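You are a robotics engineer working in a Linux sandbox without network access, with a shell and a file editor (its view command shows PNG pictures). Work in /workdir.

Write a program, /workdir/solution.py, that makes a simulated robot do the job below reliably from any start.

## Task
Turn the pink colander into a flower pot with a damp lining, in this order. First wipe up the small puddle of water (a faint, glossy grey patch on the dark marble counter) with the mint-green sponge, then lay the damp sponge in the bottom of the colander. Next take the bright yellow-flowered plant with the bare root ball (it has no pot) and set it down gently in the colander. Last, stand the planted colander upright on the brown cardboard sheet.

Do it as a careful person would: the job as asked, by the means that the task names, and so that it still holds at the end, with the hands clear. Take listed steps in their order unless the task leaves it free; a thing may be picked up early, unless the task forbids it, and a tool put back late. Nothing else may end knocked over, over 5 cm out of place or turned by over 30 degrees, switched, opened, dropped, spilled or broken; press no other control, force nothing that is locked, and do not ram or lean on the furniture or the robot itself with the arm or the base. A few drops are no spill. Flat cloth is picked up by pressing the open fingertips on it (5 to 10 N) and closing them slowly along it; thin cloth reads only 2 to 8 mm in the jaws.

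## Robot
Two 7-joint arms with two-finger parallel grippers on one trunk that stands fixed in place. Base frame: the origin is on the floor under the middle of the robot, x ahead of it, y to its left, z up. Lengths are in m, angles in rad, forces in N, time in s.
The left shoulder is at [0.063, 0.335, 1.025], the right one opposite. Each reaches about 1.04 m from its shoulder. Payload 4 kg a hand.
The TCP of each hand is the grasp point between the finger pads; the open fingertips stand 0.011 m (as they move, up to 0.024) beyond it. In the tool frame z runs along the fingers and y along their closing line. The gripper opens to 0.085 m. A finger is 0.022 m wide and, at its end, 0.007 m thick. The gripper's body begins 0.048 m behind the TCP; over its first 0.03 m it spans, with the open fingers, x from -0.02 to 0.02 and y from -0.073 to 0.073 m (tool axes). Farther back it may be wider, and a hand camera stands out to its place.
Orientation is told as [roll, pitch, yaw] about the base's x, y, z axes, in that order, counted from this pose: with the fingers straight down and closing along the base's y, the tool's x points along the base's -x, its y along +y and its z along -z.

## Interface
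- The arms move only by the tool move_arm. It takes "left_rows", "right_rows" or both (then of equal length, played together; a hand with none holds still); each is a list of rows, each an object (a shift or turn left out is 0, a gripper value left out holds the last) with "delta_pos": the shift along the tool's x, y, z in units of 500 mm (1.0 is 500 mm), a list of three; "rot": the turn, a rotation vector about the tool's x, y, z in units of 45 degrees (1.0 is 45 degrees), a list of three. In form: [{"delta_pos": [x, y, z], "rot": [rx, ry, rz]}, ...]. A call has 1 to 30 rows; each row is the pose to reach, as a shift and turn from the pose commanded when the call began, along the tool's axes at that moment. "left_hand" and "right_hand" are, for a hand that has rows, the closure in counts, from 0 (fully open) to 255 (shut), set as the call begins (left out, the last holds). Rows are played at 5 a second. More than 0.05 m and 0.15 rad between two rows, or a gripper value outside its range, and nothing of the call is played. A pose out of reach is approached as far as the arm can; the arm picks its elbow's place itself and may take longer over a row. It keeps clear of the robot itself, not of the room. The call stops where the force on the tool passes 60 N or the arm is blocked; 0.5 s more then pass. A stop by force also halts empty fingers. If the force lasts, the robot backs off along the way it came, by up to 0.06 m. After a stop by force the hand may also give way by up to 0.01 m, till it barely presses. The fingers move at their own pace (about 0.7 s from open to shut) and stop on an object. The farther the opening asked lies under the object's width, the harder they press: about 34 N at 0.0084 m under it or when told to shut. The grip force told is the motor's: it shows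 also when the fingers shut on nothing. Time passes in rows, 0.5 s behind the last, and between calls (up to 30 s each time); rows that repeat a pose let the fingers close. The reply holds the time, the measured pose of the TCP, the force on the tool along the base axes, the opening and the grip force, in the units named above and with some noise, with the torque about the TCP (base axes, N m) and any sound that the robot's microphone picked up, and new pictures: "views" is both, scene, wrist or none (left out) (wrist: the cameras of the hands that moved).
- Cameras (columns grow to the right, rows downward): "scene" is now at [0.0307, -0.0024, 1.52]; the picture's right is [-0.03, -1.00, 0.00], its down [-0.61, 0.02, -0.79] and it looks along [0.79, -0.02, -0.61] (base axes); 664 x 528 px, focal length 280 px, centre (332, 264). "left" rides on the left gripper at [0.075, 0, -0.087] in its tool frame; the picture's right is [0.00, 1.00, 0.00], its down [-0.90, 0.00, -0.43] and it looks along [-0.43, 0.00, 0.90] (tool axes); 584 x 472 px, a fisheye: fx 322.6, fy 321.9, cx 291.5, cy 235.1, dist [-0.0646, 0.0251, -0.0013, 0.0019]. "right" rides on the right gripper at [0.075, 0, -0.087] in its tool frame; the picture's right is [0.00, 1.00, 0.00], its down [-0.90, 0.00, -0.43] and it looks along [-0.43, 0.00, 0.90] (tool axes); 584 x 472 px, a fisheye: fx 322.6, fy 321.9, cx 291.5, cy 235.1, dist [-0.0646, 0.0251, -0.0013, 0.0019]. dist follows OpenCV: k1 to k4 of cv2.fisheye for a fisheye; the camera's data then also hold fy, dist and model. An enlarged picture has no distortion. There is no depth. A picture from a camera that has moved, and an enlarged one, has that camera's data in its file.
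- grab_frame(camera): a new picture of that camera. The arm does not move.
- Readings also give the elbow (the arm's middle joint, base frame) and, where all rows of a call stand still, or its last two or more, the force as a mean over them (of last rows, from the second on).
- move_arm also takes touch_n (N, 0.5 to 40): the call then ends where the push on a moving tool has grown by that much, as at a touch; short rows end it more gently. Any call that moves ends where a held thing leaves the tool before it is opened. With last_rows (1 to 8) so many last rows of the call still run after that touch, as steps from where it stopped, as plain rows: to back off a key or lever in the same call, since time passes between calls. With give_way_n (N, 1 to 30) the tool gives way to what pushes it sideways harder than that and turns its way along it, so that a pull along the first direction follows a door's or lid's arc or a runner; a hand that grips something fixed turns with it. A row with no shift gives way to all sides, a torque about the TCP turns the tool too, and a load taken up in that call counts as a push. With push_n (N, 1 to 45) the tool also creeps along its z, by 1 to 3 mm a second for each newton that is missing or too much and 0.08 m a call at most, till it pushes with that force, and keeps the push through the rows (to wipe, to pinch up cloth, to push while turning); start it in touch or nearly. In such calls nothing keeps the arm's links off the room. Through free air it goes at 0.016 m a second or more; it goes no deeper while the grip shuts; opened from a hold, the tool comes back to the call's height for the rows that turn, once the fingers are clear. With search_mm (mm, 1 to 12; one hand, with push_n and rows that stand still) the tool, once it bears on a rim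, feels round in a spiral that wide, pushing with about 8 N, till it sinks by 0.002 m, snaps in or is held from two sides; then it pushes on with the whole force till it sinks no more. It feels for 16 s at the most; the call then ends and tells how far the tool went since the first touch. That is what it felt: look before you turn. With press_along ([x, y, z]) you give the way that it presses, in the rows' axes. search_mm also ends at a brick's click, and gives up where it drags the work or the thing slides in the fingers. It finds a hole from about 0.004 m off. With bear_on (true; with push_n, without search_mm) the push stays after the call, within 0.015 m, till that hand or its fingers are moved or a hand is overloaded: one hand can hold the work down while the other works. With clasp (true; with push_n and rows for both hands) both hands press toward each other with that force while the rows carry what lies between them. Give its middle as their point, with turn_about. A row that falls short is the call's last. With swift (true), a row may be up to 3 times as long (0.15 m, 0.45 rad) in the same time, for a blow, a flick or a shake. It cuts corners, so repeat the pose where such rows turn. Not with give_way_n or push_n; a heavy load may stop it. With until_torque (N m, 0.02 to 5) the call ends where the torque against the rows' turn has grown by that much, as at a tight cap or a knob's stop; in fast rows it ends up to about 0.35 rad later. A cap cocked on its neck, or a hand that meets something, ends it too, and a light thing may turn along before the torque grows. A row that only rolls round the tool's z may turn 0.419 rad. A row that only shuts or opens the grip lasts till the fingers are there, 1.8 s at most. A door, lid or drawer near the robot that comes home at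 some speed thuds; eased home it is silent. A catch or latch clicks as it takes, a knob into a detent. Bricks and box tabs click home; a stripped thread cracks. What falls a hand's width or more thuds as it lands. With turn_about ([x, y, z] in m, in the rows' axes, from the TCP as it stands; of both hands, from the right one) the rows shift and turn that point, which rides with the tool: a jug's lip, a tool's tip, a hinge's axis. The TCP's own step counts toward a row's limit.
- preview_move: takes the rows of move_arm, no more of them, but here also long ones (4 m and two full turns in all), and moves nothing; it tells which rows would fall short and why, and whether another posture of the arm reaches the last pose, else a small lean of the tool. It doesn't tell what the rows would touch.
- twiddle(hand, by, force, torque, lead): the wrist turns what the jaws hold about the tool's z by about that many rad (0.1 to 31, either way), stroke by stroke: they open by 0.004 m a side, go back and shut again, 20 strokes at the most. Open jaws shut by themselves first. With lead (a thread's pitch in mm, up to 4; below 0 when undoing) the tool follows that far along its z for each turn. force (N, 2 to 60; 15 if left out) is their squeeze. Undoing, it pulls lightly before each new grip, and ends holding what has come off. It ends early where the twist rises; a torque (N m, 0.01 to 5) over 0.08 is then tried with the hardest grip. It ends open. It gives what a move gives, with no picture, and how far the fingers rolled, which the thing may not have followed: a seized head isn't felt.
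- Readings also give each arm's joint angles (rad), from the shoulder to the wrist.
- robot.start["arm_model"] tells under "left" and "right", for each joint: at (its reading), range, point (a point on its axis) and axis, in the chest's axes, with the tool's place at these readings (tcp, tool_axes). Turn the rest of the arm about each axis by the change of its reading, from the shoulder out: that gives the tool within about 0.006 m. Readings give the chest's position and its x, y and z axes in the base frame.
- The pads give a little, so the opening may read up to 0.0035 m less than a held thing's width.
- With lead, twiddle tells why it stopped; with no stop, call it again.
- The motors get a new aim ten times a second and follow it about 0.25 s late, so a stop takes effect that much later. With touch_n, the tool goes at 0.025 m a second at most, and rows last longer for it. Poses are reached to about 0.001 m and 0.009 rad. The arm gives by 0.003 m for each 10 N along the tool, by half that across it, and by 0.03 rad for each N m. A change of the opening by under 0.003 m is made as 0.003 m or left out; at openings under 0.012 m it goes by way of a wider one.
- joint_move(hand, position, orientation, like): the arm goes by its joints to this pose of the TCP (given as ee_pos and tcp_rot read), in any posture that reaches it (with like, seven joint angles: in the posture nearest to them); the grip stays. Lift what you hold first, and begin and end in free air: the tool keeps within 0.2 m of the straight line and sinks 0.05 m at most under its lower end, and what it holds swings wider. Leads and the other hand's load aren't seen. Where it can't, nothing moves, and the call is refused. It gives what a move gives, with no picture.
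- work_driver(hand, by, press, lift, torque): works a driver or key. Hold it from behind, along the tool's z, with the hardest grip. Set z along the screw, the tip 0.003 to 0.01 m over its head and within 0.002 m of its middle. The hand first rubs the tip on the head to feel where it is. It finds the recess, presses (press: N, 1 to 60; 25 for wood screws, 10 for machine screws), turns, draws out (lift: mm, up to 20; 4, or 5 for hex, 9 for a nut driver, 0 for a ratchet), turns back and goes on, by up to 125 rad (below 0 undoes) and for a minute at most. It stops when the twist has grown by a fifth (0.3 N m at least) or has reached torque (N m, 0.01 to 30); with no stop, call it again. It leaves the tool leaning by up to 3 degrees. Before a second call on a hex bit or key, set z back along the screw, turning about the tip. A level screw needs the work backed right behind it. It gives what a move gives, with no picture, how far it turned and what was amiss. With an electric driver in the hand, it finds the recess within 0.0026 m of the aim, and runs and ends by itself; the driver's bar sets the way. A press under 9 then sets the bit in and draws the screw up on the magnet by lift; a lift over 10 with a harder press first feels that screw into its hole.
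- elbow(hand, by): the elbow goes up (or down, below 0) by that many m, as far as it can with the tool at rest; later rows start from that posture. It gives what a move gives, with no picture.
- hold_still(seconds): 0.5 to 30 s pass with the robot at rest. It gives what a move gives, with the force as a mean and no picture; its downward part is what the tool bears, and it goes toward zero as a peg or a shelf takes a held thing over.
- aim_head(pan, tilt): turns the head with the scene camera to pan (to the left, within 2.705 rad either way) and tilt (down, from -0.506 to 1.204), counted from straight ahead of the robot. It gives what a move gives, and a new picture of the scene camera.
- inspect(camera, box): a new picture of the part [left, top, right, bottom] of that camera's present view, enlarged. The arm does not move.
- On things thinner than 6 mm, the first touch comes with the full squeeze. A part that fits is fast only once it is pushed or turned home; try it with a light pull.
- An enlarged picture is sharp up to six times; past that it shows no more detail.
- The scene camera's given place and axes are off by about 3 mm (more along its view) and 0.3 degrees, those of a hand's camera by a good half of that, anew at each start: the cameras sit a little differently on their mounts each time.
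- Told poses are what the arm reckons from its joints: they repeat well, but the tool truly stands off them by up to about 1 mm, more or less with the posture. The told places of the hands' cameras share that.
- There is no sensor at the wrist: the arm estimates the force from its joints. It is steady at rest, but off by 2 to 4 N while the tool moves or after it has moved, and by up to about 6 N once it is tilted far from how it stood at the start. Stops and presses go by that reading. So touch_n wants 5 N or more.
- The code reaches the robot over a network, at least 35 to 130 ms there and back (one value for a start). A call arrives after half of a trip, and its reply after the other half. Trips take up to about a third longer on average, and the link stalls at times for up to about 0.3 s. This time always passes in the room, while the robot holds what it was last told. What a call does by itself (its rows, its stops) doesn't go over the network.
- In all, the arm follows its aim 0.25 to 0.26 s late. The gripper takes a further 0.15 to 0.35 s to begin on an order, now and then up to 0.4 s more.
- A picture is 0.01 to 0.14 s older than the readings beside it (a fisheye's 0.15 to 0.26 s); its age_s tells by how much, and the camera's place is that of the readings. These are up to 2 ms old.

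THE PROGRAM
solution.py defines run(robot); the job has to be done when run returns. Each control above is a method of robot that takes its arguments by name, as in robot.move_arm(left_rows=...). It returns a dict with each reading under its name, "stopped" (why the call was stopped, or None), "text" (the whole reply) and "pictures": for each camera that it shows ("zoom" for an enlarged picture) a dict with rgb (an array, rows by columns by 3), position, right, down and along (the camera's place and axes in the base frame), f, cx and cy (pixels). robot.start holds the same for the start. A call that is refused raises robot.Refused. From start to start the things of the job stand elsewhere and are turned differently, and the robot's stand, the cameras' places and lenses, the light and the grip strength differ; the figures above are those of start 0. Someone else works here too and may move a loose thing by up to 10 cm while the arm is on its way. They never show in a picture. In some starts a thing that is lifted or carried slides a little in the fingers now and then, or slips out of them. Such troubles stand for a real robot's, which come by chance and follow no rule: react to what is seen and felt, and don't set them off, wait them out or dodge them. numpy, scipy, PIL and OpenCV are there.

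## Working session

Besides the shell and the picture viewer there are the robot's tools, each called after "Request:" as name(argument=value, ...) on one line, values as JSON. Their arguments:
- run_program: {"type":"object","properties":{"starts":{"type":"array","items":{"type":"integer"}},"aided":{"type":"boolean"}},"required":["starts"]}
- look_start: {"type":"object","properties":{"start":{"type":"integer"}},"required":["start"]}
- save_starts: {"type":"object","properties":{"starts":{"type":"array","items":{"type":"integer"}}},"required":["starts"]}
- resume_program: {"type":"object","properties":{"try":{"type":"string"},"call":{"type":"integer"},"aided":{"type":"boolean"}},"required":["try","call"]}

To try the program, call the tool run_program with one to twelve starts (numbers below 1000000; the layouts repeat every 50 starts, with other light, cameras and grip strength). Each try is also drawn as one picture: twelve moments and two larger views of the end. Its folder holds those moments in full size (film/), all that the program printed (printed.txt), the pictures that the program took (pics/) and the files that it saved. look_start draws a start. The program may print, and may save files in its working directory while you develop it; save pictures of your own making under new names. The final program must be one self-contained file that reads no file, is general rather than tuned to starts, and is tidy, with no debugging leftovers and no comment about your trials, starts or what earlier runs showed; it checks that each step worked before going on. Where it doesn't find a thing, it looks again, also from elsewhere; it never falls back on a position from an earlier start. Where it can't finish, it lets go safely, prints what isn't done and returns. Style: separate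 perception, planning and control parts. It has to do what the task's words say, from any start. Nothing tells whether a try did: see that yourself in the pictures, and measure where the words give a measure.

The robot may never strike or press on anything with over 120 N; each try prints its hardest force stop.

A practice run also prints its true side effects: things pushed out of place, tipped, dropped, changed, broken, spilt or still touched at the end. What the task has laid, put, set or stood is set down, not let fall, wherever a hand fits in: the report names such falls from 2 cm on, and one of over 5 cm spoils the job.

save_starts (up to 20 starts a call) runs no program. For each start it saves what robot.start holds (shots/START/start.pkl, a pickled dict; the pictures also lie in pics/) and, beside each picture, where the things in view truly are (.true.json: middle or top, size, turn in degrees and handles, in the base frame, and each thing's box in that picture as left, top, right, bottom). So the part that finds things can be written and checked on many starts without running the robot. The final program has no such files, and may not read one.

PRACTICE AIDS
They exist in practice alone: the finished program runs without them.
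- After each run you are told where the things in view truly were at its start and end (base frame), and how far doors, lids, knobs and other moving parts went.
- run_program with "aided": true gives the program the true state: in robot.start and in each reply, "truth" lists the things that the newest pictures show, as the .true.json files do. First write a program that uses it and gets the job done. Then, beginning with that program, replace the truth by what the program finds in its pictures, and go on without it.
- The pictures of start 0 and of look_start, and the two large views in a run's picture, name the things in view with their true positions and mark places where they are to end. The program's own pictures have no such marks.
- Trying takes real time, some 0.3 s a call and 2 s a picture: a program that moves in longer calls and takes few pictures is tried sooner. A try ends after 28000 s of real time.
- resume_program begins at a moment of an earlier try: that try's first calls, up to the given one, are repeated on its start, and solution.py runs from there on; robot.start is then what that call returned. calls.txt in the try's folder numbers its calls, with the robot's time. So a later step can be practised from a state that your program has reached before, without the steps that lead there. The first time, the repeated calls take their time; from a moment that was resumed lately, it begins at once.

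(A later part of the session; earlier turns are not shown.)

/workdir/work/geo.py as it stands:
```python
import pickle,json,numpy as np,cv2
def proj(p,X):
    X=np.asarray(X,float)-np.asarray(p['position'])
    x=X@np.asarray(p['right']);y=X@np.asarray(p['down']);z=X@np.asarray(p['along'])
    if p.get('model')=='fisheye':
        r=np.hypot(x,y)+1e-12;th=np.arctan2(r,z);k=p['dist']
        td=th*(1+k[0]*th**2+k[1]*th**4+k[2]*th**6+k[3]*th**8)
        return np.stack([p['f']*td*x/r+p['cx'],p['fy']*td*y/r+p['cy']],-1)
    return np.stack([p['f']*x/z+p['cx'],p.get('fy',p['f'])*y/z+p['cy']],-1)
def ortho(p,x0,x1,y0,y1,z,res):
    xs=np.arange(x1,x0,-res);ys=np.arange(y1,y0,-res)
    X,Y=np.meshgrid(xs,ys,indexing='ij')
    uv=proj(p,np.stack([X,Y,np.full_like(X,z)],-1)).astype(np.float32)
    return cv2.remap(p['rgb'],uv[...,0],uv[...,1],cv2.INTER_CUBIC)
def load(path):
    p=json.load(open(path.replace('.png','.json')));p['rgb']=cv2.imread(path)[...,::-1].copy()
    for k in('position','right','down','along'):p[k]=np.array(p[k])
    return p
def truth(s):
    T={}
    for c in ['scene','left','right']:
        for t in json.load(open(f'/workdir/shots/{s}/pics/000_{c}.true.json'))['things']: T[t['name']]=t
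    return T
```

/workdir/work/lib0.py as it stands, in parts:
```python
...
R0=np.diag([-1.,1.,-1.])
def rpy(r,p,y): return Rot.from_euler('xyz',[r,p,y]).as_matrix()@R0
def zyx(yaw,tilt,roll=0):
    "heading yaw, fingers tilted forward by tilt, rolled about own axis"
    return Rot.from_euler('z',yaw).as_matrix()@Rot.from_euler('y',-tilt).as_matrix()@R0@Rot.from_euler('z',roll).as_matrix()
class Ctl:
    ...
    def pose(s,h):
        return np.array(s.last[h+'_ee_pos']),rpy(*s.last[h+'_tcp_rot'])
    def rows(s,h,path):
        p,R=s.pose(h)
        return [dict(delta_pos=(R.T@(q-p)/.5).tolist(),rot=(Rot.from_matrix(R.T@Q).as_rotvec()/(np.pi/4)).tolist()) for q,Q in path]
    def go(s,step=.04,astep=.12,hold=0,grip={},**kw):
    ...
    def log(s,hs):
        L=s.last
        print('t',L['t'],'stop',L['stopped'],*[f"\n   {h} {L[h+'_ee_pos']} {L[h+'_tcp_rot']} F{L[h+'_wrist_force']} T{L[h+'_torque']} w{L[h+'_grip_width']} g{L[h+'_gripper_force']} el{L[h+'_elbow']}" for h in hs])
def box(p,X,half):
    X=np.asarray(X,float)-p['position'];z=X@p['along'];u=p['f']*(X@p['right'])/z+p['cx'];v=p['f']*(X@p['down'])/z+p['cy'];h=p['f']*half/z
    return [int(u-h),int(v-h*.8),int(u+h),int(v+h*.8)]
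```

View /workdir/work/a.png

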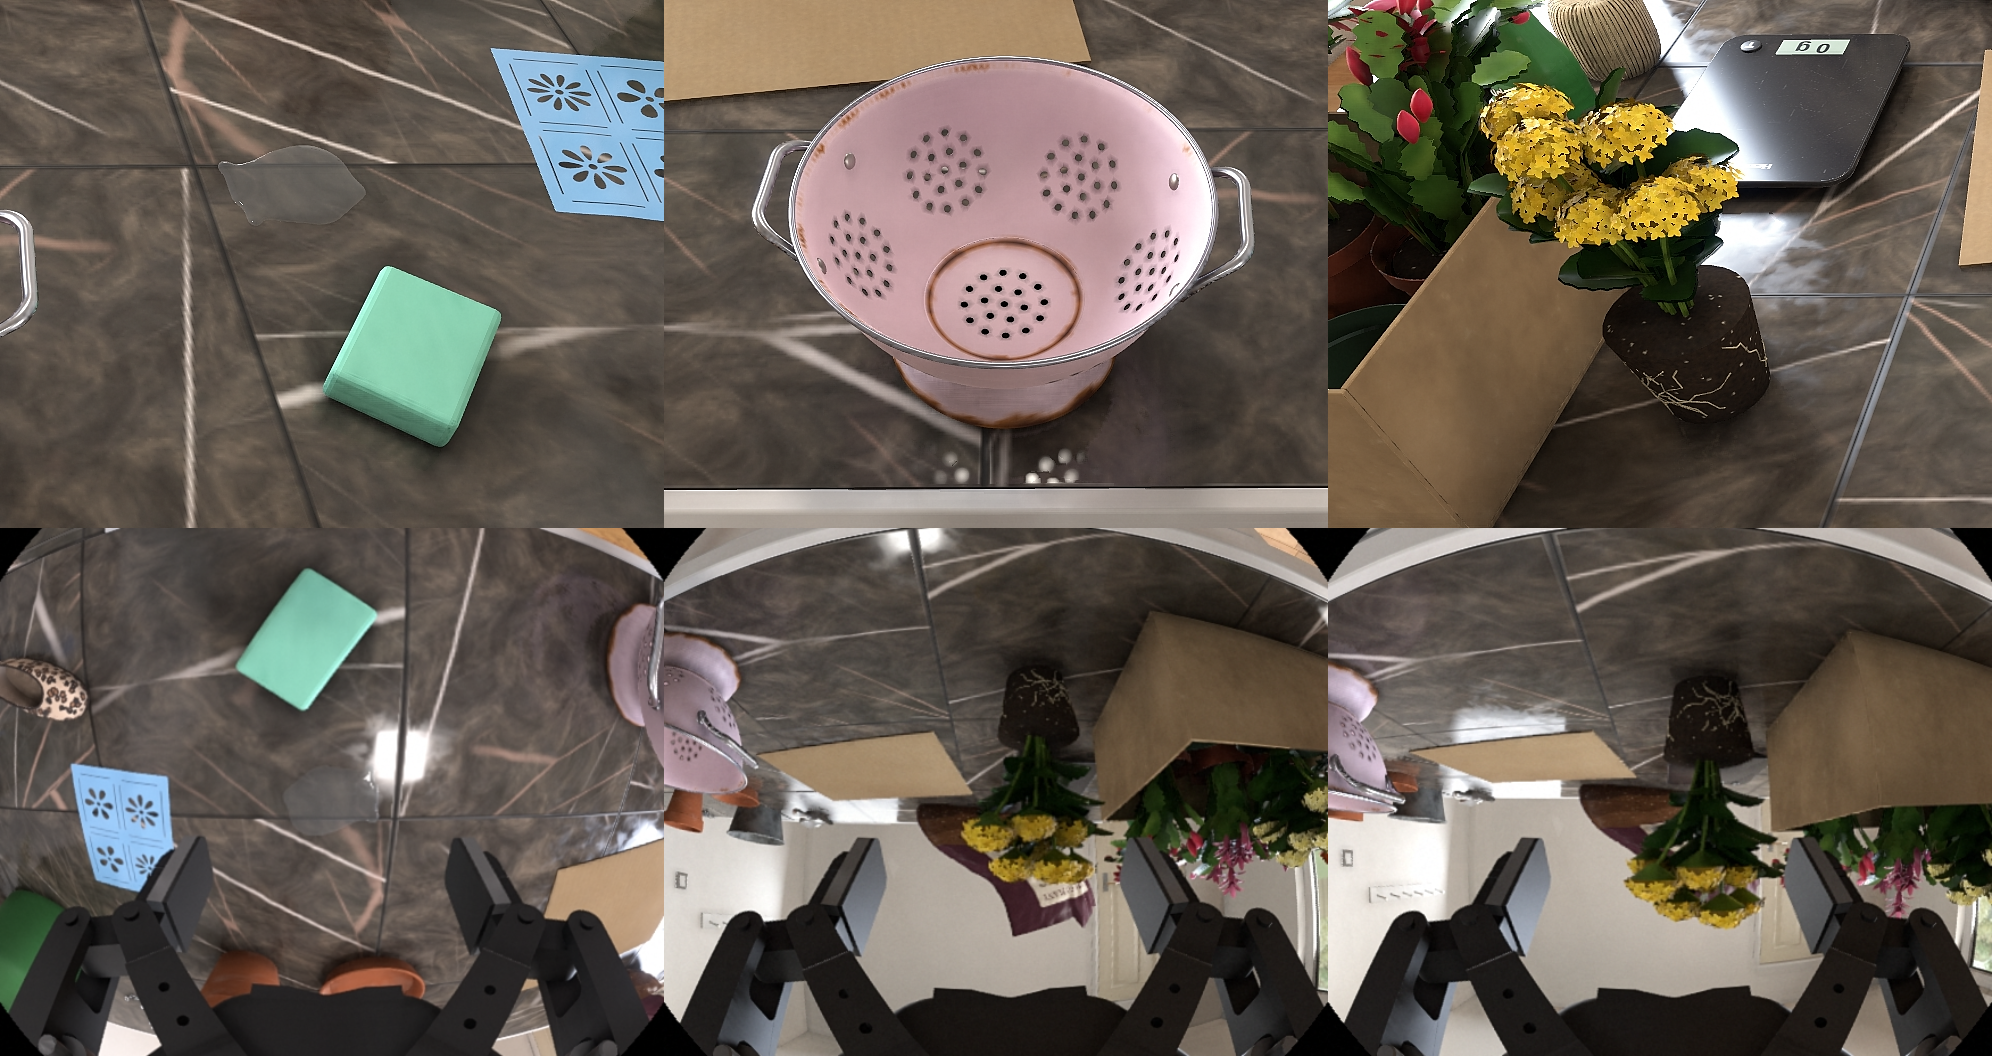

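```bash
cd /workdir; cat > work/kin.py <<'E'
import numpy as np
from scipy.spatial.transform import Rotation as Rot
class Arm:
    def __init__(s,start,h):
        m=start['arm_model'][h];c=np.array(start['chest position'])
        s.at=np.array(m['at']);s.lim=np.array(m['range']);s.pt=np.array(m['point'])+c
        s.ax=np.array(m['axis']);s.ax/=np.linalg.norm(s.ax,axis=1)[:,None]
        s.tcp=np.array(m['tcp'])+c;s.R=Rot.from_matrix(np.array(m['tool_axes']).T).as_matrix()
        s.K=np.array([[[0,-a[2],a[1]],[a[2],0,-a[0]],[-a[1],a[0],0]] for a in s.ax]);s.K2=s.K@s.K
    def fk(s,q):
        d=q-s.at;E=np.eye(3)+np.sin(d)[:,None,None]*s.K+(1-np.cos(d))[:,None,None]*s.K2
        R=np.eye(3);t=np.zeros(3);P=np.zeros((7,3));A=np.zeros((7,3))
        for i in range(7):
            P[i]=R@s.pt[i]+t;A[i]=R@s.ax[i];R=R@E[i];t=P[i]-R@s.pt[i]
        return R@s.tcp+t,R@s.R,P,A
    def ik(s,p,R,q,it=60,margin=.03):
        q=np.array(q,float)
        for _ in range(it):
            x,Q,P,A=s.fk(q);e=np.r_[p-x,.3*Rot.from_matrix(R@Q.T).as_rotvec()]
            if np.linalg.norm(e)<5e-4:return q,True
            J=np.vstack([np.cross(A,x-P).T,.3*A.T])
            free=np.ones(7)
            for k in range(3):
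                Jf=J*free;dq=Jf.T@np.linalg.solve(Jf@Jf.T+1e-4*np.eye(6),e);dq*=min(1,.3/max(abs(dq).max(),1e-9))
                bad=((q+dq<s.lim[:,0]+margin)|(q+dq>s.lim[:,1]-margin))&(free>0)
                if not bad.any():break
                free[bad]=0
            q=np.clip(q+dq,s.lim[:,0]+margin,s.lim[:,1]-margin)
        return q,False
E
cat > work/a.py <<'E'
from kin import *;from lib0 import *;import pickle
np.set_printoptions(precision=2,suppress=True)
d=pickle.load(open('../shots/10/start.pkl','rb'))
L=Arm(d,'left');Rr=Arm(d,'right')
print(L.fk(np.array([0.827, -0.258, 0.681, 1.285, 0.182, 2.053, 3.065]))[:3])
def path(A,q,p1,R1,turn=0):
    p,R,_,_=A.fk(q);w=Rot.from_matrix(R.T@R1@Rot.from_euler('z',-turn).as_matrix()).as_rotvec()
    for t in np.linspace(0,1,25):
        q,ok=A.ik(p+(p1-p)*t,R@Rot.from_rotvec(w*t).as_matrix()@Rot.from_euler('z',turn*t).as_matrix(),q)
    return q,ok,A.fk(q)[2][[3,5]].ravel()
for y in(-1.2,-.6,0,.6,1.2,2.5):
    print('sponge',y,*path(Rr,Rr.at,np.array([.5,-.37,.93]),zyx(y,0)))
    print('puddle',y,*path(Rr,Rr.at,np.array([.72,-.40,.93]),zyx(y,0)))
for y in(-.6,0,.6):
  for t in(.8,1.2):
   for turn in(0,np.pi,-np.pi):
    print('plant',y,t,round(turn),*path(L,L.at,np.array([.5,.37,.96]),zyx(y,t,turn),turn))
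E
cd work; python3 a.py
```

```text
(array([0.27, 0.38, 1.27]), array([[-1.,  0., -0.],
       [ 0.,  1., -0.],
       [ 0., -0., -1.]]), array([[ 0.06,  0.33,  0.9 ],
       [ 0.06,  0.33,  1.02],
       [ 0.03,  0.38,  1.23],
       [-0.01,  0.41,  1.43],
       [ 0.18,  0.39,  1.53],
       [ 0.27,  0.38,  1.58],
       [ 0.27,  0.38,  1.41]]))
sponge -1.2 [ 0.13  0.44  0.32  1.71 -0.15  1.02  2.18] True [ 0.24 -0.31  1.41  0.5  -0.37  1.24]
puddle -1.2 [-0.02  0.98  0.3   0.66 -0.25  1.52  2.14] True [ 0.41 -0.34  1.26  0.72 -0.4   1.24]
sponge -0.6 [ 0.08  0.43  0.24  1.71 -0.12  1.01  2.75] True [ 0.24 -0.32  1.41  0.5  -0.37  1.24]
puddle -0.6 [-0.05  0.98  0.21  0.65 -0.17  1.52  2.72] True [ 0.41 -0.35  1.26  0.72 -0.4   1.24]
sponge 0 [-0.4   0.47 -0.44  1.69  0.23  1.03  3.02] True [ 0.23 -0.41  1.4   0.5  -0.37  1.24]
puddle 0 [-0.29  1.07 -0.74  0.63  0.63  1.58  3.02] True [ 0.41 -0.44  1.23  0.72 -0.4   1.24]
sponge 0.6 [-0.83  0.89 -1.41  1.67  0.9   1.38  3.02] True [ 0.27 -0.58  1.29  0.5  -0.37  1.24]
puddle 0.6 [-0.57  1.29 -1.63  1.02  1.37  1.73  3.02] False [ 0.39 -0.56  1.15  0.66 -0.41  1.21]
sponge 1.2 [-0.73  1.36 -2.    1.85  1.31  1.92  3.02] False [ 0.36 -0.61  1.12  0.45 -0.33  1.23]
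puddle 1.2 [-0.74  1.32 -1.66  1.36  1.38  1.69  3.01] False [ 0.35 -0.61  1.13  0.6  -0.42  1.18]
sponge 2.5 [-0.29  1.25 -2.01  2.45  1.18  1.95  3.02] False [ 0.44 -0.46  1.16  0.24 -0.21  1.17]
puddle 2.5 [ 0.09  1.02  0.72  0.67  2.54 -1.58  2.83] True [ 0.42 -0.3   1.24  0.72 -0.4   1.24]
plant -0.6 0.8 0 [ 1.59 -1.02  1.46  2.25  1.16  0.52  3.02] True [0.08 0.69 1.25 0.32 0.5  1.18]
plant -0.6 0.8 3 [ 2.69 -0.29 -2.89  2.22 -1.27  0.88  2.27] True [0.18 0.37 1.43 0.32 0.5  1.18]
plant -0.6 0.8 -3 [-0.11  0.31  0.58  2.24 -1.36  0.94  2.28] True [0.19 0.35 1.42 0.32 0.5  1.18]
plant -0.6 1.2 0 [ 1.65 -0.79  2.23  2.4   1.49 -0.59  3.02] True [0.1  0.62 1.33 0.26 0.53 1.07]
plant -0.6 1.2 3 [0.62 0.38 0.43 2.5  3.   0.76 3.02] False [0.19 0.24 1.42 0.29 0.26 1.12]
plant -0.6 1.2 -3 [-0.13  0.74  0.93  2.41 -1.67  1.76  2.87] True [0.34 0.38 1.33 0.26 0.53 1.07]
plant 0 0.8 0 [ 2.23 -0.15  2.43  2.47  0.35 -0.24  3.02] True [0.11 0.37 1.44 0.28 0.37 1.18]
plant 0 0.8 3 [1.09 0.34 0.97 2.5  2.79 0.35 3.02] False [0.13 0.2  1.42 0.28 0.26 1.14]
plant 0 0.8 -3 [ 0.19  0.13  0.41  2.46 -2.44  0.3   2.58] True [0.12 0.33 1.44 0.28 0.37 1.18]
plant 0 1.2 0 [-2.53 -0.9  -1.5   2.49  1.06 -1.56  2.09] False [0.33 0.13 1.28 0.27 0.4  1.13]
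plant 0 1.2 3 [ 3.02 -0.31  2.88  2.5   2.67  0.79  3.02] False [0.19 0.33 1.43 0.29 0.28 1.13]
plant 0 1.2 -3 [-2.54 -0.91 -1.5   2.5   1.06 -1.57 -1.05] False [0.33 0.13 1.28 0.27 0.4  1.13]
plant 0.6 0.8 0 [0.4  0.22 0.09 2.32 1.51 0.58 0.91] True [0.15 0.3  1.44 0.32 0.24 1.18]
plant 0.6 0.8 3 [ 3.02 -1.07  2.02  2.5   1.61  2.01  2.99] False [0.43 0.36 1.23 0.26 0.17 1.04]
plant 0.6 0.8 -3 [ 0.36  0.22  0.05  2.32  1.51  0.59 -2.24] True [0.15 0.3  1.44 0.32 0.24 1.18]
plant 0.6 1.2 0 [-0.22  0.97 -1.19  2.5   1.88  2.01  0.36] False [0.39 0.42 1.27 0.26 0.2  1.07]
plant 0.6 1.2 3 [ 3.02 -1.22  2.04  2.5   1.83  2.01  3.02] False [0.45 0.36 1.17 0.26 0.17 1.01]
plant 0.6 1.2 -3 [-0.22  0.96 -1.19  2.5   1.88  2.   -2.78] False [0.39 0.42 1.27 0.26 0.2  1.07]
```

```bash
cd /workdir; cat > work/e1.py <<'E'
def run(robot):
    c=Ctl(robot);T={t['name']:t for t in robot.start['truth']}
    sp=np.array(T['mint sponge']['centre']);co=np.array(T['colander']['centre']);pl=np.array(T['yellow kalanchoe']['centre'])
    r=robot.preview_move(left_rows=c.rows('left',[(np.array([.22,.55,1.3]),rpy(0,0,0)),(np.array([.5,.37,.96]),zyx(0,1.2))]));print(r)
    r=c.go(right=([.30,-.55,1.25],zyx(-.9,0)));print(r['text'])
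    # hand portraits
    P=np.array([.45,0.,1.25])
    r=robot.aim_head(pan=0.,tilt=.45)
    for R in (zyx(-np.pi/2,0),zyx(0,0)):
        r=c.go(left=(P,R),hold=2);print(r['text'][:200])
        robot.inspect(camera='scene',box=box(r['pictures']['scene'] if r.get('pictures') else robot.grab_frame(camera='scene')['pictures']['scene'],P+[0,0,.1],.2))
    r=c.go(left=(P,zyx(-np.pi/2,0)),grip={'left':150})
    robot.inspect(camera='scene',box=box(robot.grab_frame(camera='scene')['pictures']['scene'],P+[0,0,.1],.2))
    # side views
    c.go(left=([.40,.2,1.2],zyx(.9,.9)),grip={'left':0})
    for p,R in (([.42,.23,1.08],zyx(.9,1.1)),([.55,.22,1.08],zyx(1.4,1.1))):
        r=c.go(left=(p,R),hold=2,views='wrist');print(r['text'][:200])
        robot.inspect(camera='left',box=[150,60,434,400])
    c.go(right=([.5,-.45,1.2],zyx(-.5,0)))
    c.go(right=([.5,-.35,1.2],zyx(1.2,.9)))
    r=c.go(right=([.47,-.30,1.06],zyx(1.45,1.1)),hold=2,views='wrist');print(r['text'][:200])
    robot.inspect(camera='right',box=[110,60,474,400])
E
cat work/lib0.py work/e1.py > solution.py
```

```text
(no output)
```

Request:
run_program(starts=[10], aided=true)

```text
start 10: the program ran to its end; ended at 27 s after 21 calls; force stops 0; side effects: colander is still touched; picture: runs/005_start10/film.png
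truly, at the start (base frame, m): mint sponge middle [0.5, -0.37, 0.922]; colander middle [0.478, 0.005, 0.976], turned 77.0 degrees; yellow kalanchoe middle [0.572, 0.413, 1.023], turned 158.0 degrees; spray card top [0.871, 0.134, 0.913], turned 98.0 degrees
truly, at the end (base frame, m): mint sponge middle [0.5, -0.37, 0.922]; colander middle [0.478, 0.008, 0.976], turned 74.0 degrees; yellow kalanchoe middle [0.572, 0.413, 1.023], turned 158.0 degrees; spray card top [0.871, 0.134, 0.913], turned 98.0 degrees; scrap cardboard sheet middle [0.871, 0.134, 0.912], turned 98.0 degrees; nursery pot middle [0.514, 0.585, 0.958], turned 90.0 degrees; red holiday cactus middle [0.687, 0.587, 1.028], turned 90.0 degrees; nursery pot middle [0.636, 0.585, 0.958], turned 90.0 degrees; leopard print shoe middle [0.51, -0.66, 0.931], turned 65.0 degrees; flower stencil middle [0.7, -0.585, 0.91], its own corners [[0.775, -0.661, 0.91], [0.793, -0.532, 0.91], [0.625, -0.509, 0.91], [0.607, -0.638, 0.911]], 100% lying open
osition: [-0.0001, -0.0, 1.0249]
chest axes: [[1.0, -0.0001, 0.0], [0.0001, 1.0, 0.0], [0.0, 0.0, 1.0]]
head pan, tilt: [0.129, 0.887]
t 7.2 stop None 
   left [0.4011, 0.0721, 1.2412] [-0.003, -0.003, -0.873] F[-0.7, 0.9, 1.8] T[-0.14, 0.05, -0.05] w0.085 g0.1 el[0.246, 0.3029, 1.4021]
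t: 7.2
left_ee_pos: [0.4011, 0.0721, 1.2412]
left_tcp_rot: [-0.003, -0.003, -0.873]
left_wrist_force: [-0.7, 0.9, 1.8]
left_torque: [-0.14, 0.05, -0.05]
left_grip_width: 0.085
left_gripper_force: 0.1

t 9.3 stop None 
   left [0.4194, 0.0424, 1.2439] [0.003, -0.008, -0.518] F[-0.8, 0.4, 1.2] T[-0.09, -0.05, 0.03] w0.085 g0.1 el[0.2059, 0.2231, 1.4048]
t: 9.3
left_ee_pos: [0.4194, 0.0424, 1.2439]
left_tcp_rot: [0.003, -0.008, -0.518]
left_wrist_force: [-0.8, 0.4, 1.2]
left_torque: [-0.09, -0.05, 0.03]
left_grip_width: 0.085
left_gripper_force: 0.1
l
t 10.6 stop None 
   left [0.422, 0.0386, 1.2429] [0.0, -0.014, -0.638] F[-1.3, 0.9, 2.1] T[-0.22, -0.16, 0.05] w0.0355 g0.1 el[0.2159, 0.229, 1.4019]
t 14.5 stop None 
   left [0.4005, 0.2003, 1.2] [-0.005, -0.897, 0.908] F[0.2, 0.9, 1.5] T[0.01, 0.13, 0.16] w0.0846 g0.1 el[0.1009, 0.2831, 1.4408]
t 16.3 stop None 
   left [0.4195, 0.23, 1.0794] [-0.002, -1.103, 0.899] F[0.4, 1.2, 1.2] T[0.07, 0.11, 0.05] w0.0846 g0.0 el[0.1368, 0.224, 1.4249]
t: 16.3
left_ee_pos: [0.4195, 0.23, 1.0794]
left_tcp_rot: [-0.002, -1.103, 0.899]
left_wrist_force: [0.4, 1.2, 1.2]
left_mean force: [0.52, 1.25, 0.82]
left_torque: [0.07, 0.11, 0.05]
left_grip_width:
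t 18.7 stop None 
   left [0.5505, 0.2196, 1.0799] [0.0, -1.094, 1.401] F[-0.5, 0.6, 2.9] T[-0.2, 0.01, 0.19] w0.0846 g0.0 el[0.274, 0.135, 1.33]
t: 18.7
left_ee_pos: [0.5505, 0.2196, 1.0799]
left_tcp_rot: [0.0, -1.094, 1.401]
left_wrist_force: [-0.5, 0.6, 2.9]
left_mean force: [-0.33, 0.46, 3.57]
left_torque: [-0.2, 0.01, 0.19]
left_grip_width
t 21.5 stop None 
   right [0.5002, -0.4501, 1.2002] [0.004, 0.0, -0.501] F[-0.1, -0.4, 1.5] T[0.11, -0.03, -0.03] w0.085 g0.0 el[0.222, -0.34, 1.4129]
t 25.9 stop None 
   right [0.4989, -0.3617, 1.1996] [0.125, -0.803, 0.902] F[0.0, -0.7, 1.3] T[-0.09, -0.12, -0.03] w0.085 g0.1 el[0.3469, -0.6273, 1.109]
t 26.9 stop None 
   right [0.4909, -0.348, 1.1707] [0.133, -0.869, 0.981] F[1.5, 0.1, 0.9] T[-0.14, -0.11, 0.23] w0.085 g0.0 el[0.3639, -0.62, 1.061]
t: 26.9
left_ee_pos: [0.5503, 0.2197, 1.0799]
left_tcp_rot: [0.002, -1.096, 1.398]
left_wrist_force: [-0.3, 0.8, 2.1]
left_torque: [-0.05, 0.19, 0.17]
left_grip_width: 0.0846
left_gripper_force: 0.1
l
```

```bash
cd /workdir/runs/005_start10; head -c 2200 printed.txt; ls pics | grep png; cd pics;  python3 -c "
import cv2,numpy as np,glob
F=sorted(glob.glob('*zoom.png'));print(F)
L=[cv2.resize(cv2.imread(f),(664,528)) for f in F]
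cv2.imwrite('/workdir/work/a.png',np.vstack([np.hstack(L[:3]),np.hstack(L[3:])]))"
```

```text
{'stopped': None, 'text': 'left hand would fall short: row 1, 2 (row 1: joint 6, 7 at its end (1 is at the shoulder); short by 0.178 m and 0.0 rad; no clear posture reaches the last pose from here; it does with the tool turned by [-0.192, 0.0, -0.489] rad about the base axes)', 'left hand would fall short': 'row 1, 2 (row 1: joint 6, 7 at its end (1 is at the shoulder); short by 0.178 m and 0.0 rad; no clear posture reaches the last pose from here; it does with the tool turned by [-0.192, 0.0, -0.489] rad about the base axes)', 'truth': [{'name': 'mint sponge', 'centre': [0.5, -0.37, 0.922], 'corners': [[0.442, -0.369, 0.923], [0.521, -0.424, 0.921], [0.558, -0.371, 0.921], [0.479, -0.316, 0.921]], 'top_z': 0.934}, {'name': 'colander', 'centre': [0.478, 0.005, 0.976], 'size': [0.288, 0.241, 0.132], 'yaw': 77.0, 'tilt': 0, 'foot_top_z': [0.91, 1.042], 'handles': [[0.491, 0.141, 1.034], [0.465, -0.131, 1.034]]}, {'name': 'yellow kalanchoe', 'centre': [0.572, 0.413, 1.023], 'size': [0.104, 0.141, 0.225], 'yaw': 158.0, 'tilt': 0, 'foot_top_z': [0.91, 1.135]}, {'name': 'spray card', 'top': [0.871, 0.134, 0.913], 'size': [0.2, 0.16], 'yaw': 98.0}], 'pictures': {}}
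t 3.3 stop None 
   right [0.2994, -0.5502, 1.2505] [0.0, 0.0, -0.9] F[0.8, -1.7, 0.0] T[0.15, 0.18, 0.07] w0.085 g0.1 el[0.0941, -0.3421, 1.444]
t: 3.3
left_ee_pos: [0.3394, 0.162, 1.2332]
left_tcp_rot: [0.0, 0.0, 0.0]
left_wrist_force: [0.1, 1.1, -0.1]
left_torque: [-0.18, 0.09, -0.07]
left_grip_width: 0.085
left_gripper_force: 0.1
left_joint angles: [0.506, 0.065, -0.035, 1.189, 0.002, 1.888, 2.602]
left_elbow: [0.0861, 0.3209, 1.445]
right_ee_pos: [0.2994, -0.5502, 1.2505]
right_tcp_rot: [0.0, 0.0, -0.9]
right_wrist_force: [0.8, -1.7, 0.0]
right_torque: [0.15, 0.18, 0.07]
right_grip_width: 0.085
right_gripper_force: 0.1
right_joint angles: [-0.162, 0.075, 0.672, 1.133, -0.049, 1.95, 3.054]
right_elbow: [0.0941, -0.3421, 1.444]
right joints allow a turn about the tool's z of: [6.283, 0.0]
chest position: [-0.0001, -0.0, 1.0249]
chest axes: [[1.0, -0.0001, 0.0], [0.0001, 1.0, 0.0], [0.0, 0.0, 1.0]]
head pan, tilt: [0.129, 0.887]
t 7.2 stop None 
   left [0.4011, 0.0721, 1.2412] [-0.003, -0.003, -0.873] F[-000_left.png
000_right.png
000_scene.png
003_scene.png
005_scene.png
006_zoom.png
008_scene.png
009_zoom.png
011_scene.png
012_zoom.png
014_left.png
016_zoom.png
017_left.png
018_zoom.png
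022_right.png
024_zoom.png
['006_zoom.png', '009_zoom.png', '012_zoom.png', '016_zoom.png', '018_zoom.png', '024_zoom.png']
```

View /workdir/work/a.png

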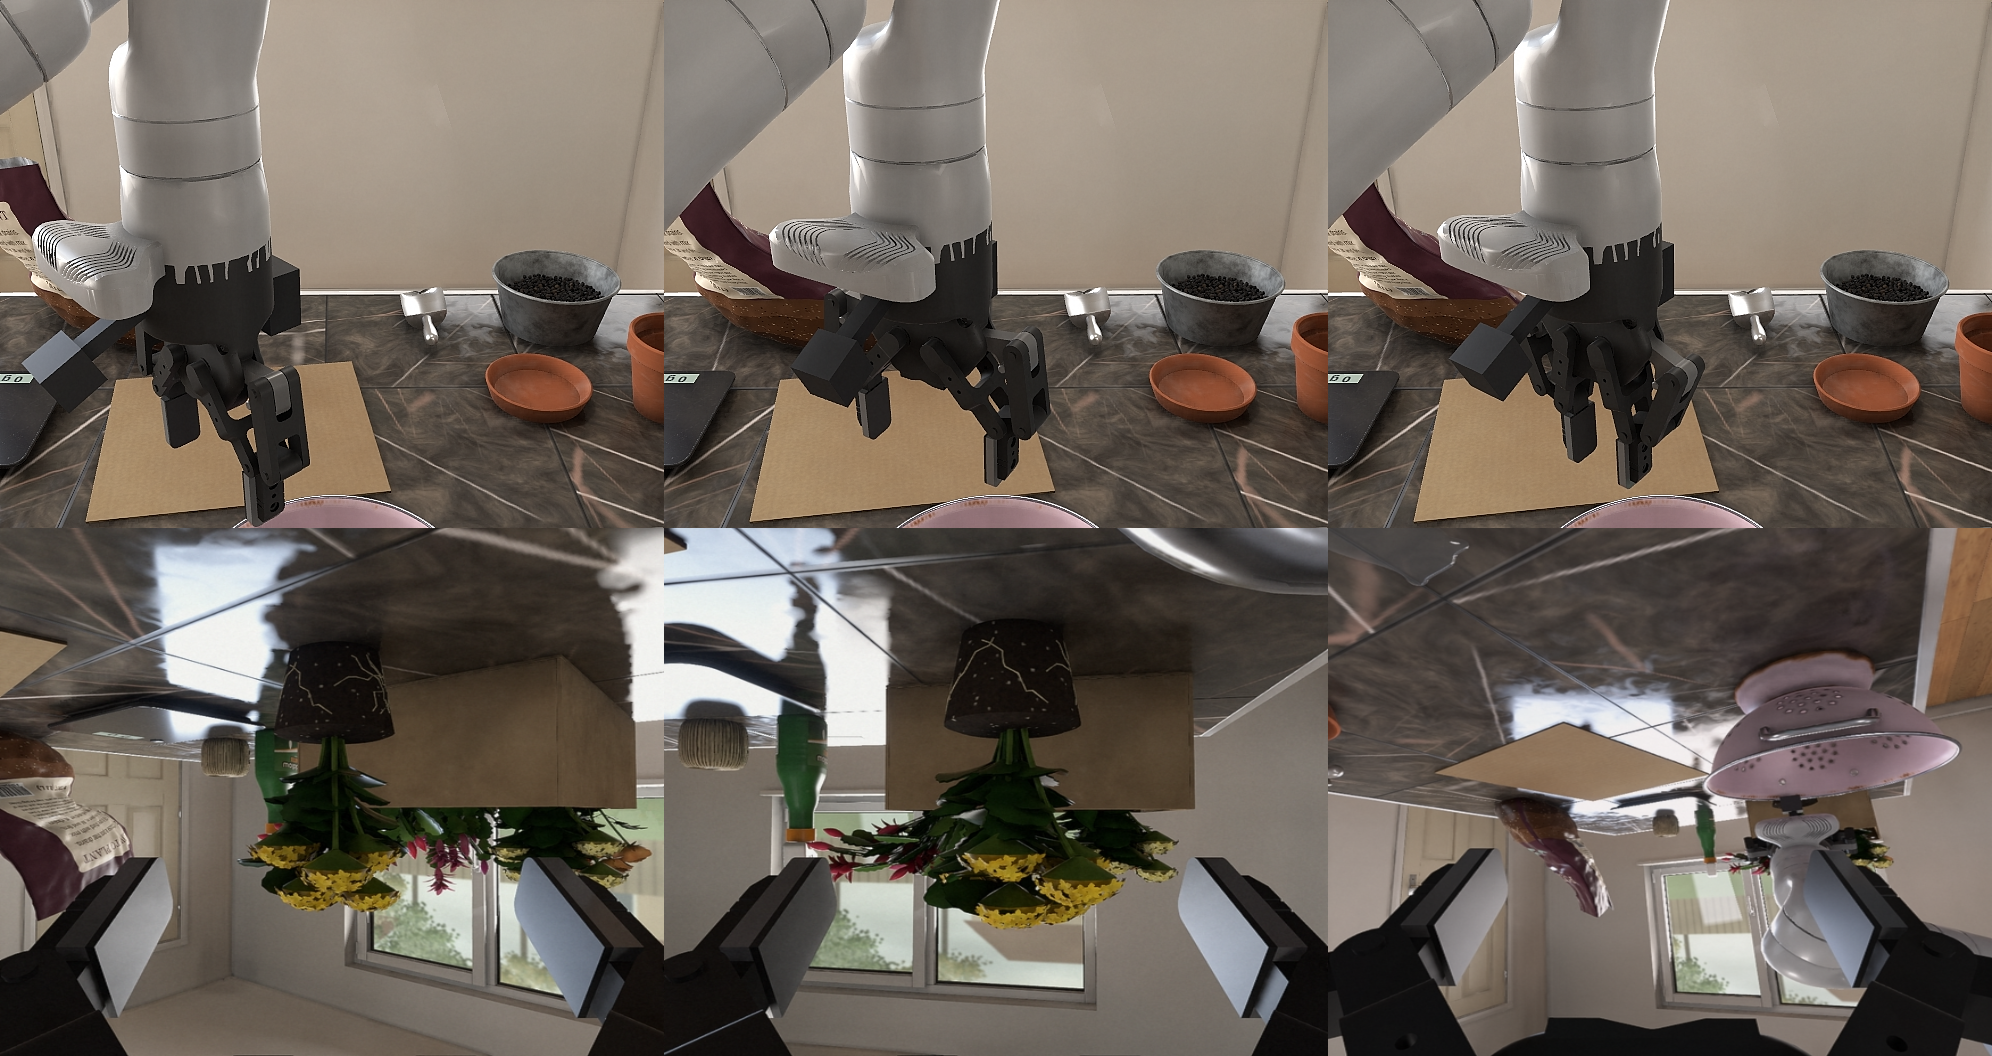

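```bash
cd /workdir/work; cat >> geo.py <<'E'
def ray(p,u,v):
    d=p['along']+np.multiply.outer((np.asarray(u)-p['cx'])/p['f'],p['right'])+np.multiply.outer((np.asarray(v)-p['cy'])/p['f'],p['down'])
    return d/np.linalg.norm(d,axis=-1,keepdims=True)
def tri(L):
    A=np.zeros((3,3));b=np.zeros(3)
    for p,u,v in L:
        d=ray(p,u,v);M=np.eye(3)-np.outer(d,d);A+=M;b+=M@p['position']
    return np.linalg.solve(A,b)
def side(p,c,half,z0,z1,res,gain=1):
    d=np.array(c[:2])-p['position'][:2];d/=np.linalg.norm(d);r=np.array([d[1],-d[0],0])
    S,Z=np.meshgrid(np.arange(-half,half,res),np.arange(z1,z0,-res))
    X=np.array([c[0],c[1],0])+S[...,None]*r+Z[...,None]*np.array([0,0,1])
    uv=proj(p,X).astype(np.float32);im=cv2.remap(p['rgb'],uv[...,0],uv[...,1],cv2.INTER_CUBIC)
    im=(255*(im/255.)**(1/gain)).astype(np.uint8);o=im.copy()
    for k in np.arange(-.2,.2,.02):
        x=int(round((k+half)/res));cv2.line(o,(x,0),(x,2000),(0,255,255),1);cv2.putText(im,'%d'%round(k*1000),(x-10,12),0,.4,(255,0,0))
    for k in np.arange(.91,1.2,.02):
        y=int(round((z1-k)/res));cv2.line(o,(0,y),(2000,y),(0,255,255),1);cv2.putText(im,'%d'%round(k*1000-910),(0,y),0,.4,(255,0,0))
    return cv2.addWeighted(im,.8,o,.2,0)
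E
cat > a.py <<'E'
from geo import *
a=load('../runs/005_start10/pics/016_zoom.png');b=load('../runs/005_start10/pics/018_zoom.png');s=load('../runs/004_start10/pics/005_zoom.png');c=load('../runs/005_start10/pics/024_zoom.png')
print(a['rgb'].shape,a['position'],b['position'],c['position'])
k=a['rgb'].shape[1]/664,a['rgb'].shape[0]/528
P=tri([(a,333*k[0],(738-528)*k[1]),(b,(1012-664)*k[0],(730-528)*k[1]),(s,1676-1328,308)]);print(P)
cv2.imwrite('a.png',np.hstack([side(a,P,.1,.89,1.16,.0004,1.8),side(b,P,.1,.89,1.16,.0004,1.8),side(c,[.478,.008],.16,.89,1.16,.0004)])[...,::-1])
E
python3 a.py
```

```text
(584, 584, 3) [0.3495 0.1425 1.0519] [0.5312 0.1092 1.0533] [ 0.4367 -0.4494  1.1706]
[0.57373388 0.4226517  0.9853587 ]
```

View /workdir/work/a.png

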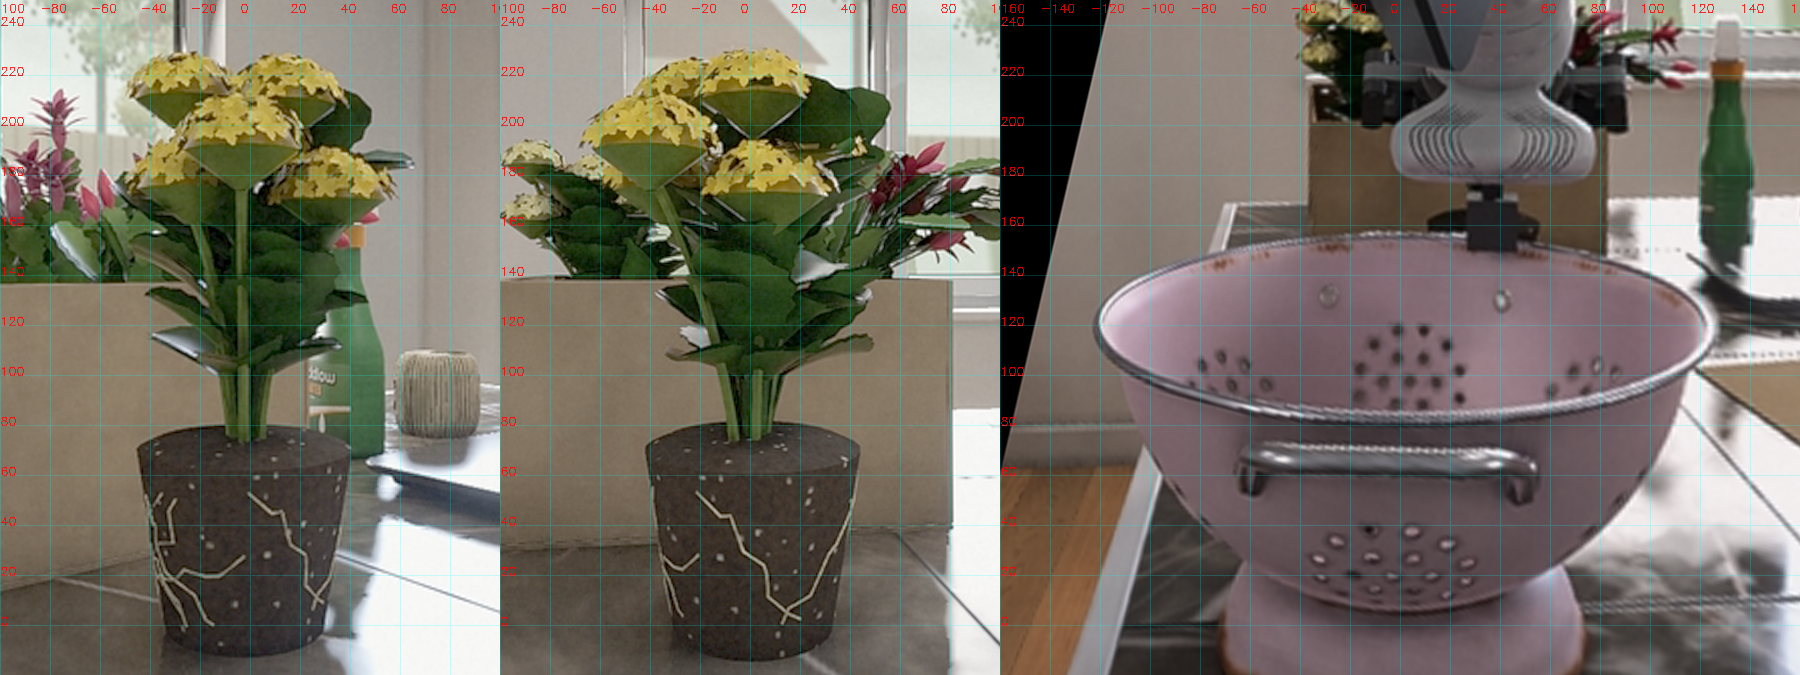

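```bash
cd /workdir; cat >> work/lib0.py <<'E'
def torpy(R): return Rot.from_matrix(R@R0.T).as_euler('xyz').tolist()
def jm(c,h,p,R,like=None):
    kw={} if like is None else dict(like=[float(x) for x in like])
    c.last=c.r.joint_move(hand=h,position=[float(x) for x in p],orientation=torpy(R),**kw);c.log([h]);print('   q',c.last[h+'_joint angles'])
def tr(c,name):
    for t in c.last.get('truth',[]):
        if t['name']==name: print('   TRUTH',t);return t
def cnt(w): return int(round(np.interp(w,[0,.0355,.085],[255,150,0])))
E
cat > work/e1.py <<'E'
def run(robot):
    c=Ctl(robot);T={t['name']:t for t in robot.start['truth']}
    sp=np.array(T['mint sponge']['centre']);co=np.array(T['colander']['centre']);pl=np.array(T['yellow kalanchoe']['centre'])
    R=zyx(np.radians(-35),0,np.pi)
    jm(c,'left',[.25,.5,1.25],zyx(0,0,np.pi),[0,0,0,1.3,0,1.8,0])
    jm(c,'right',[sp[0],sp[1],1.2],R,[0,.3,0,1.3,0,1.5,-.3])
    robot.aim_head(pan=0.,tilt=.8)
    for g in (20,40,60,80,100,130,160,190,220,240,255,0):
        r=c.go(right=(None,None),grip={'right':g},hold=3)
    c.go(right=([sp[0],sp[1],1.0],R),views='both')
    c.go(right=([sp[0],sp[1],.934],R),step=.015)
    for g in (50,60,70,80,90):
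        c.go(right=(None,None),grip={'right':g},hold=3)
    c.go(right=([sp[0],sp[1],.97],R),step=.015,views='both');tr(c,'mint sponge')
    pu=sp+[.145,.02,0]
    c.go(right=([pu[0]-.06,pu[1],.95],R),step=.03,hold=2)
    c.go(right=([pu[0]-.06,pu[1],.92],R),step=.004,touch_n=5,views='both');tr(c,'mint sponge')
    p,_=c.pose('right')
    r=c.go(right=(p+[.12,0,0],R),step=.012,push_n=5,views='both');tr(c,'mint sponge');print(r['text'])
    p,_=c.pose('right')
    c.go(right=(p+[0,0,.05],R),step=.02)
    c.go(right=([sp[0],sp[1]-.05,1.12],R),views='both');tr(c,'mint sponge')
    p=c.last['pictures']['scene']
    robot.inspect(camera='scene',box=box(p,pu,.15))
E
cat work/lib0.py work/e1.py > solution.py
```

```text
(no output)
```

Request:
run_program(starts=[10], aided=true)

```text
start 10: the program ran to its end; ended at 63 s after 29 calls; force stops 0; side effects: drain sponge is still touched; picture: runs/006_start10/film.png
truly, at the start (base frame, m): mint sponge middle [0.5, -0.37, 0.922]; colander middle [0.478, 0.005, 0.976], turned 77.0 degrees; yellow kalanchoe middle [0.572, 0.413, 1.023], turned 158.0 degrees; spray card top [0.871, 0.134, 0.913], turned 98.0 degrees
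truly, at the end (base frame, m): mint sponge middle [0.501, -0.42, 1.105]; colander middle [0.478, 0.005, 0.976], turned 77.0 degrees; yellow kalanchoe middle [0.572, 0.413, 1.023], turned 158.0 degrees; spray card top [0.871, 0.134, 0.913], turned 98.0 degrees; leopard print shoe middle [0.51, -0.66, 0.931], turned 65.0 degrees; flower stencil middle [0.7, -0.585, 0.91], its own corners [[0.775, -0.661, 0.91], [0.793, -0.532, 0.91], [0.625, -0.509, 0.91], [0.607, -0.638, 0.911]], 100% lying open; spray paint can middle [0.46, -0.8, 0.998], turned 90.0 degrees; nursery pot middle [0.514, 0.585, 0.958], turned 90.0 degrees; cream kalanchoe middle [0.501, 0.698, 1.032], turned 90.0 degrees; nursery pot middle [0.514, 0.696, 0.958], turned 90.0 degrees; clay plant pot middle [0.92, -0.465, 0.969], turned 90.0 degrees
1, -0.344, 1.4149]
   TRUTH {'name': 'mint sponge', 'centre': [0.5, -0.37, 0.954], 'corners': [[0.442, -0.369, 0.956], [0.52, -0.424, 0.953], [0.558, -0.371, 0.953], [0.48, -0.315, 0.953]], 'top_z': 0.967}
t 54.0 stop None 
   right [0.5852, -0.3497, 0.9495] [0.004, -0.004, 2.527] F[0.1, -0.1, 1.5] T[-0.08, 0.04, 0.14] w0.0542 g3.1 el[0.294, -0.3409, 1.3741]
t 56.1 stop stopped in row 7 (right hand): the force on the tool changed by as much as was asked; the commanded pose now lies on the row's line, as far along as the tool got 
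   right [0.5856, -0.3505, 0.9333] [0.002, 0.0, 2.536] F[-1.0, -1.3, 3.3] T[0.28, -0.21, 0.12] w0.055 g3.9 el[0.299, -0.3419, 1.3709]
   TRUTH {'name': 'mint sponge', 'centre': [0.586, -0.351, 0.922], 'corners': [[0.528, -0.351, 0.924], [0.606, -0.405, 0.921], [0.644, -0.351, 0.921], [0.565, -0.297, 0.921]], 'top_z': 0.935}
t 58.9 stop None 
   right [0.7049, -0.3504, 0.9325] [-0.002, 0.0, 2.531] F[-0.7, 0.9, 3.8] T[-0.01, 0.07, 0.07] w0.055 g3.9 el[0.3928, -0.3418, 1.282]
   TRUTH {'name': 'mint sponge', 'centre': [0.704, -0.35, 0.922], 'corners': [[0.647, -0.35, 0.924], [0.724, -0.404, 0.92], [0.762, -0.351, 0.92], [0.684, -0.296, 0.921]], 'top_z': 0.936}
t: 58.9
left_ee_pos: [0.2498, 0.5001, 1.2502]
left_tcp_rot: [0.0, 0.0, 3.14]
left_wrist_force: [-1.5, 1.0, 1.9]
left_torque: [-0.14, -0.04, 0.07]
left_grip_width: 0.085
left_gripper_force: 0.0
left_joint angles: [-0.14, -0.119, 0.487, 1.297, 0.059, 1.95, 0.648]
left_elbow: [0.0129, 0.3301, 1.443]
right_ee_pos: [0.7049, -0.3504, 0.9325]
right_tcp_rot: [-0.002, 0.0, 2.531]
right_wrist_force: [-0.7, 0.9, 3.8]
right_torque: [-0.01, 0.07, 0.07]
right_grip_width: 0.055
right_gripper_force: 3.9
right_joint angles: [-0.021, 0.913, 0.038, 0.784, -0.033, 1.443, -0.562]
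right_elbow: [0.3928, -0.3418, 1.282]
right joints allow a turn about the tool's z of: [2.793, -3.84]
chest position: [-0.0002, -0.0, 1.0249]
chest axes: [[1.0, 0.0, 0.0001], [0.0, 1.0, 0.0], [-0.0001, 0.0, 1.0]]
head pan, tilt: [0.002, 0.801]
t 60.1 stop None 
   right [0.7051, -0.3508, 0.9804] [0.0, 0.0, 2.531] F[-0.4, -0.4, 0.3] T[0.14, -0.08, 0.0] w0.0542 g3.3 el[0.3911, -0.3432, 1.2851]
t 62.9 stop None 
   right [0.5006, -0.4195, 1.12] [0.0, 0.0, 2.531] F[-0.9, 0.3, 1.9] T[0.21, -0.19, 0.17] w0.0542 g3.3 el[0.192, -0.3579, 1.4231]
   TRUTH {'name': 'mint sponge', 'centre': [0.501, -0.42, 1.105], 'corners': [[0.443, -0.419, 1.108], [0.521, -0.474, 1.102], [0.558, -0.42, 1.103], [0.48, -0.366, 1.105]], 'top_z': 1.118}
```

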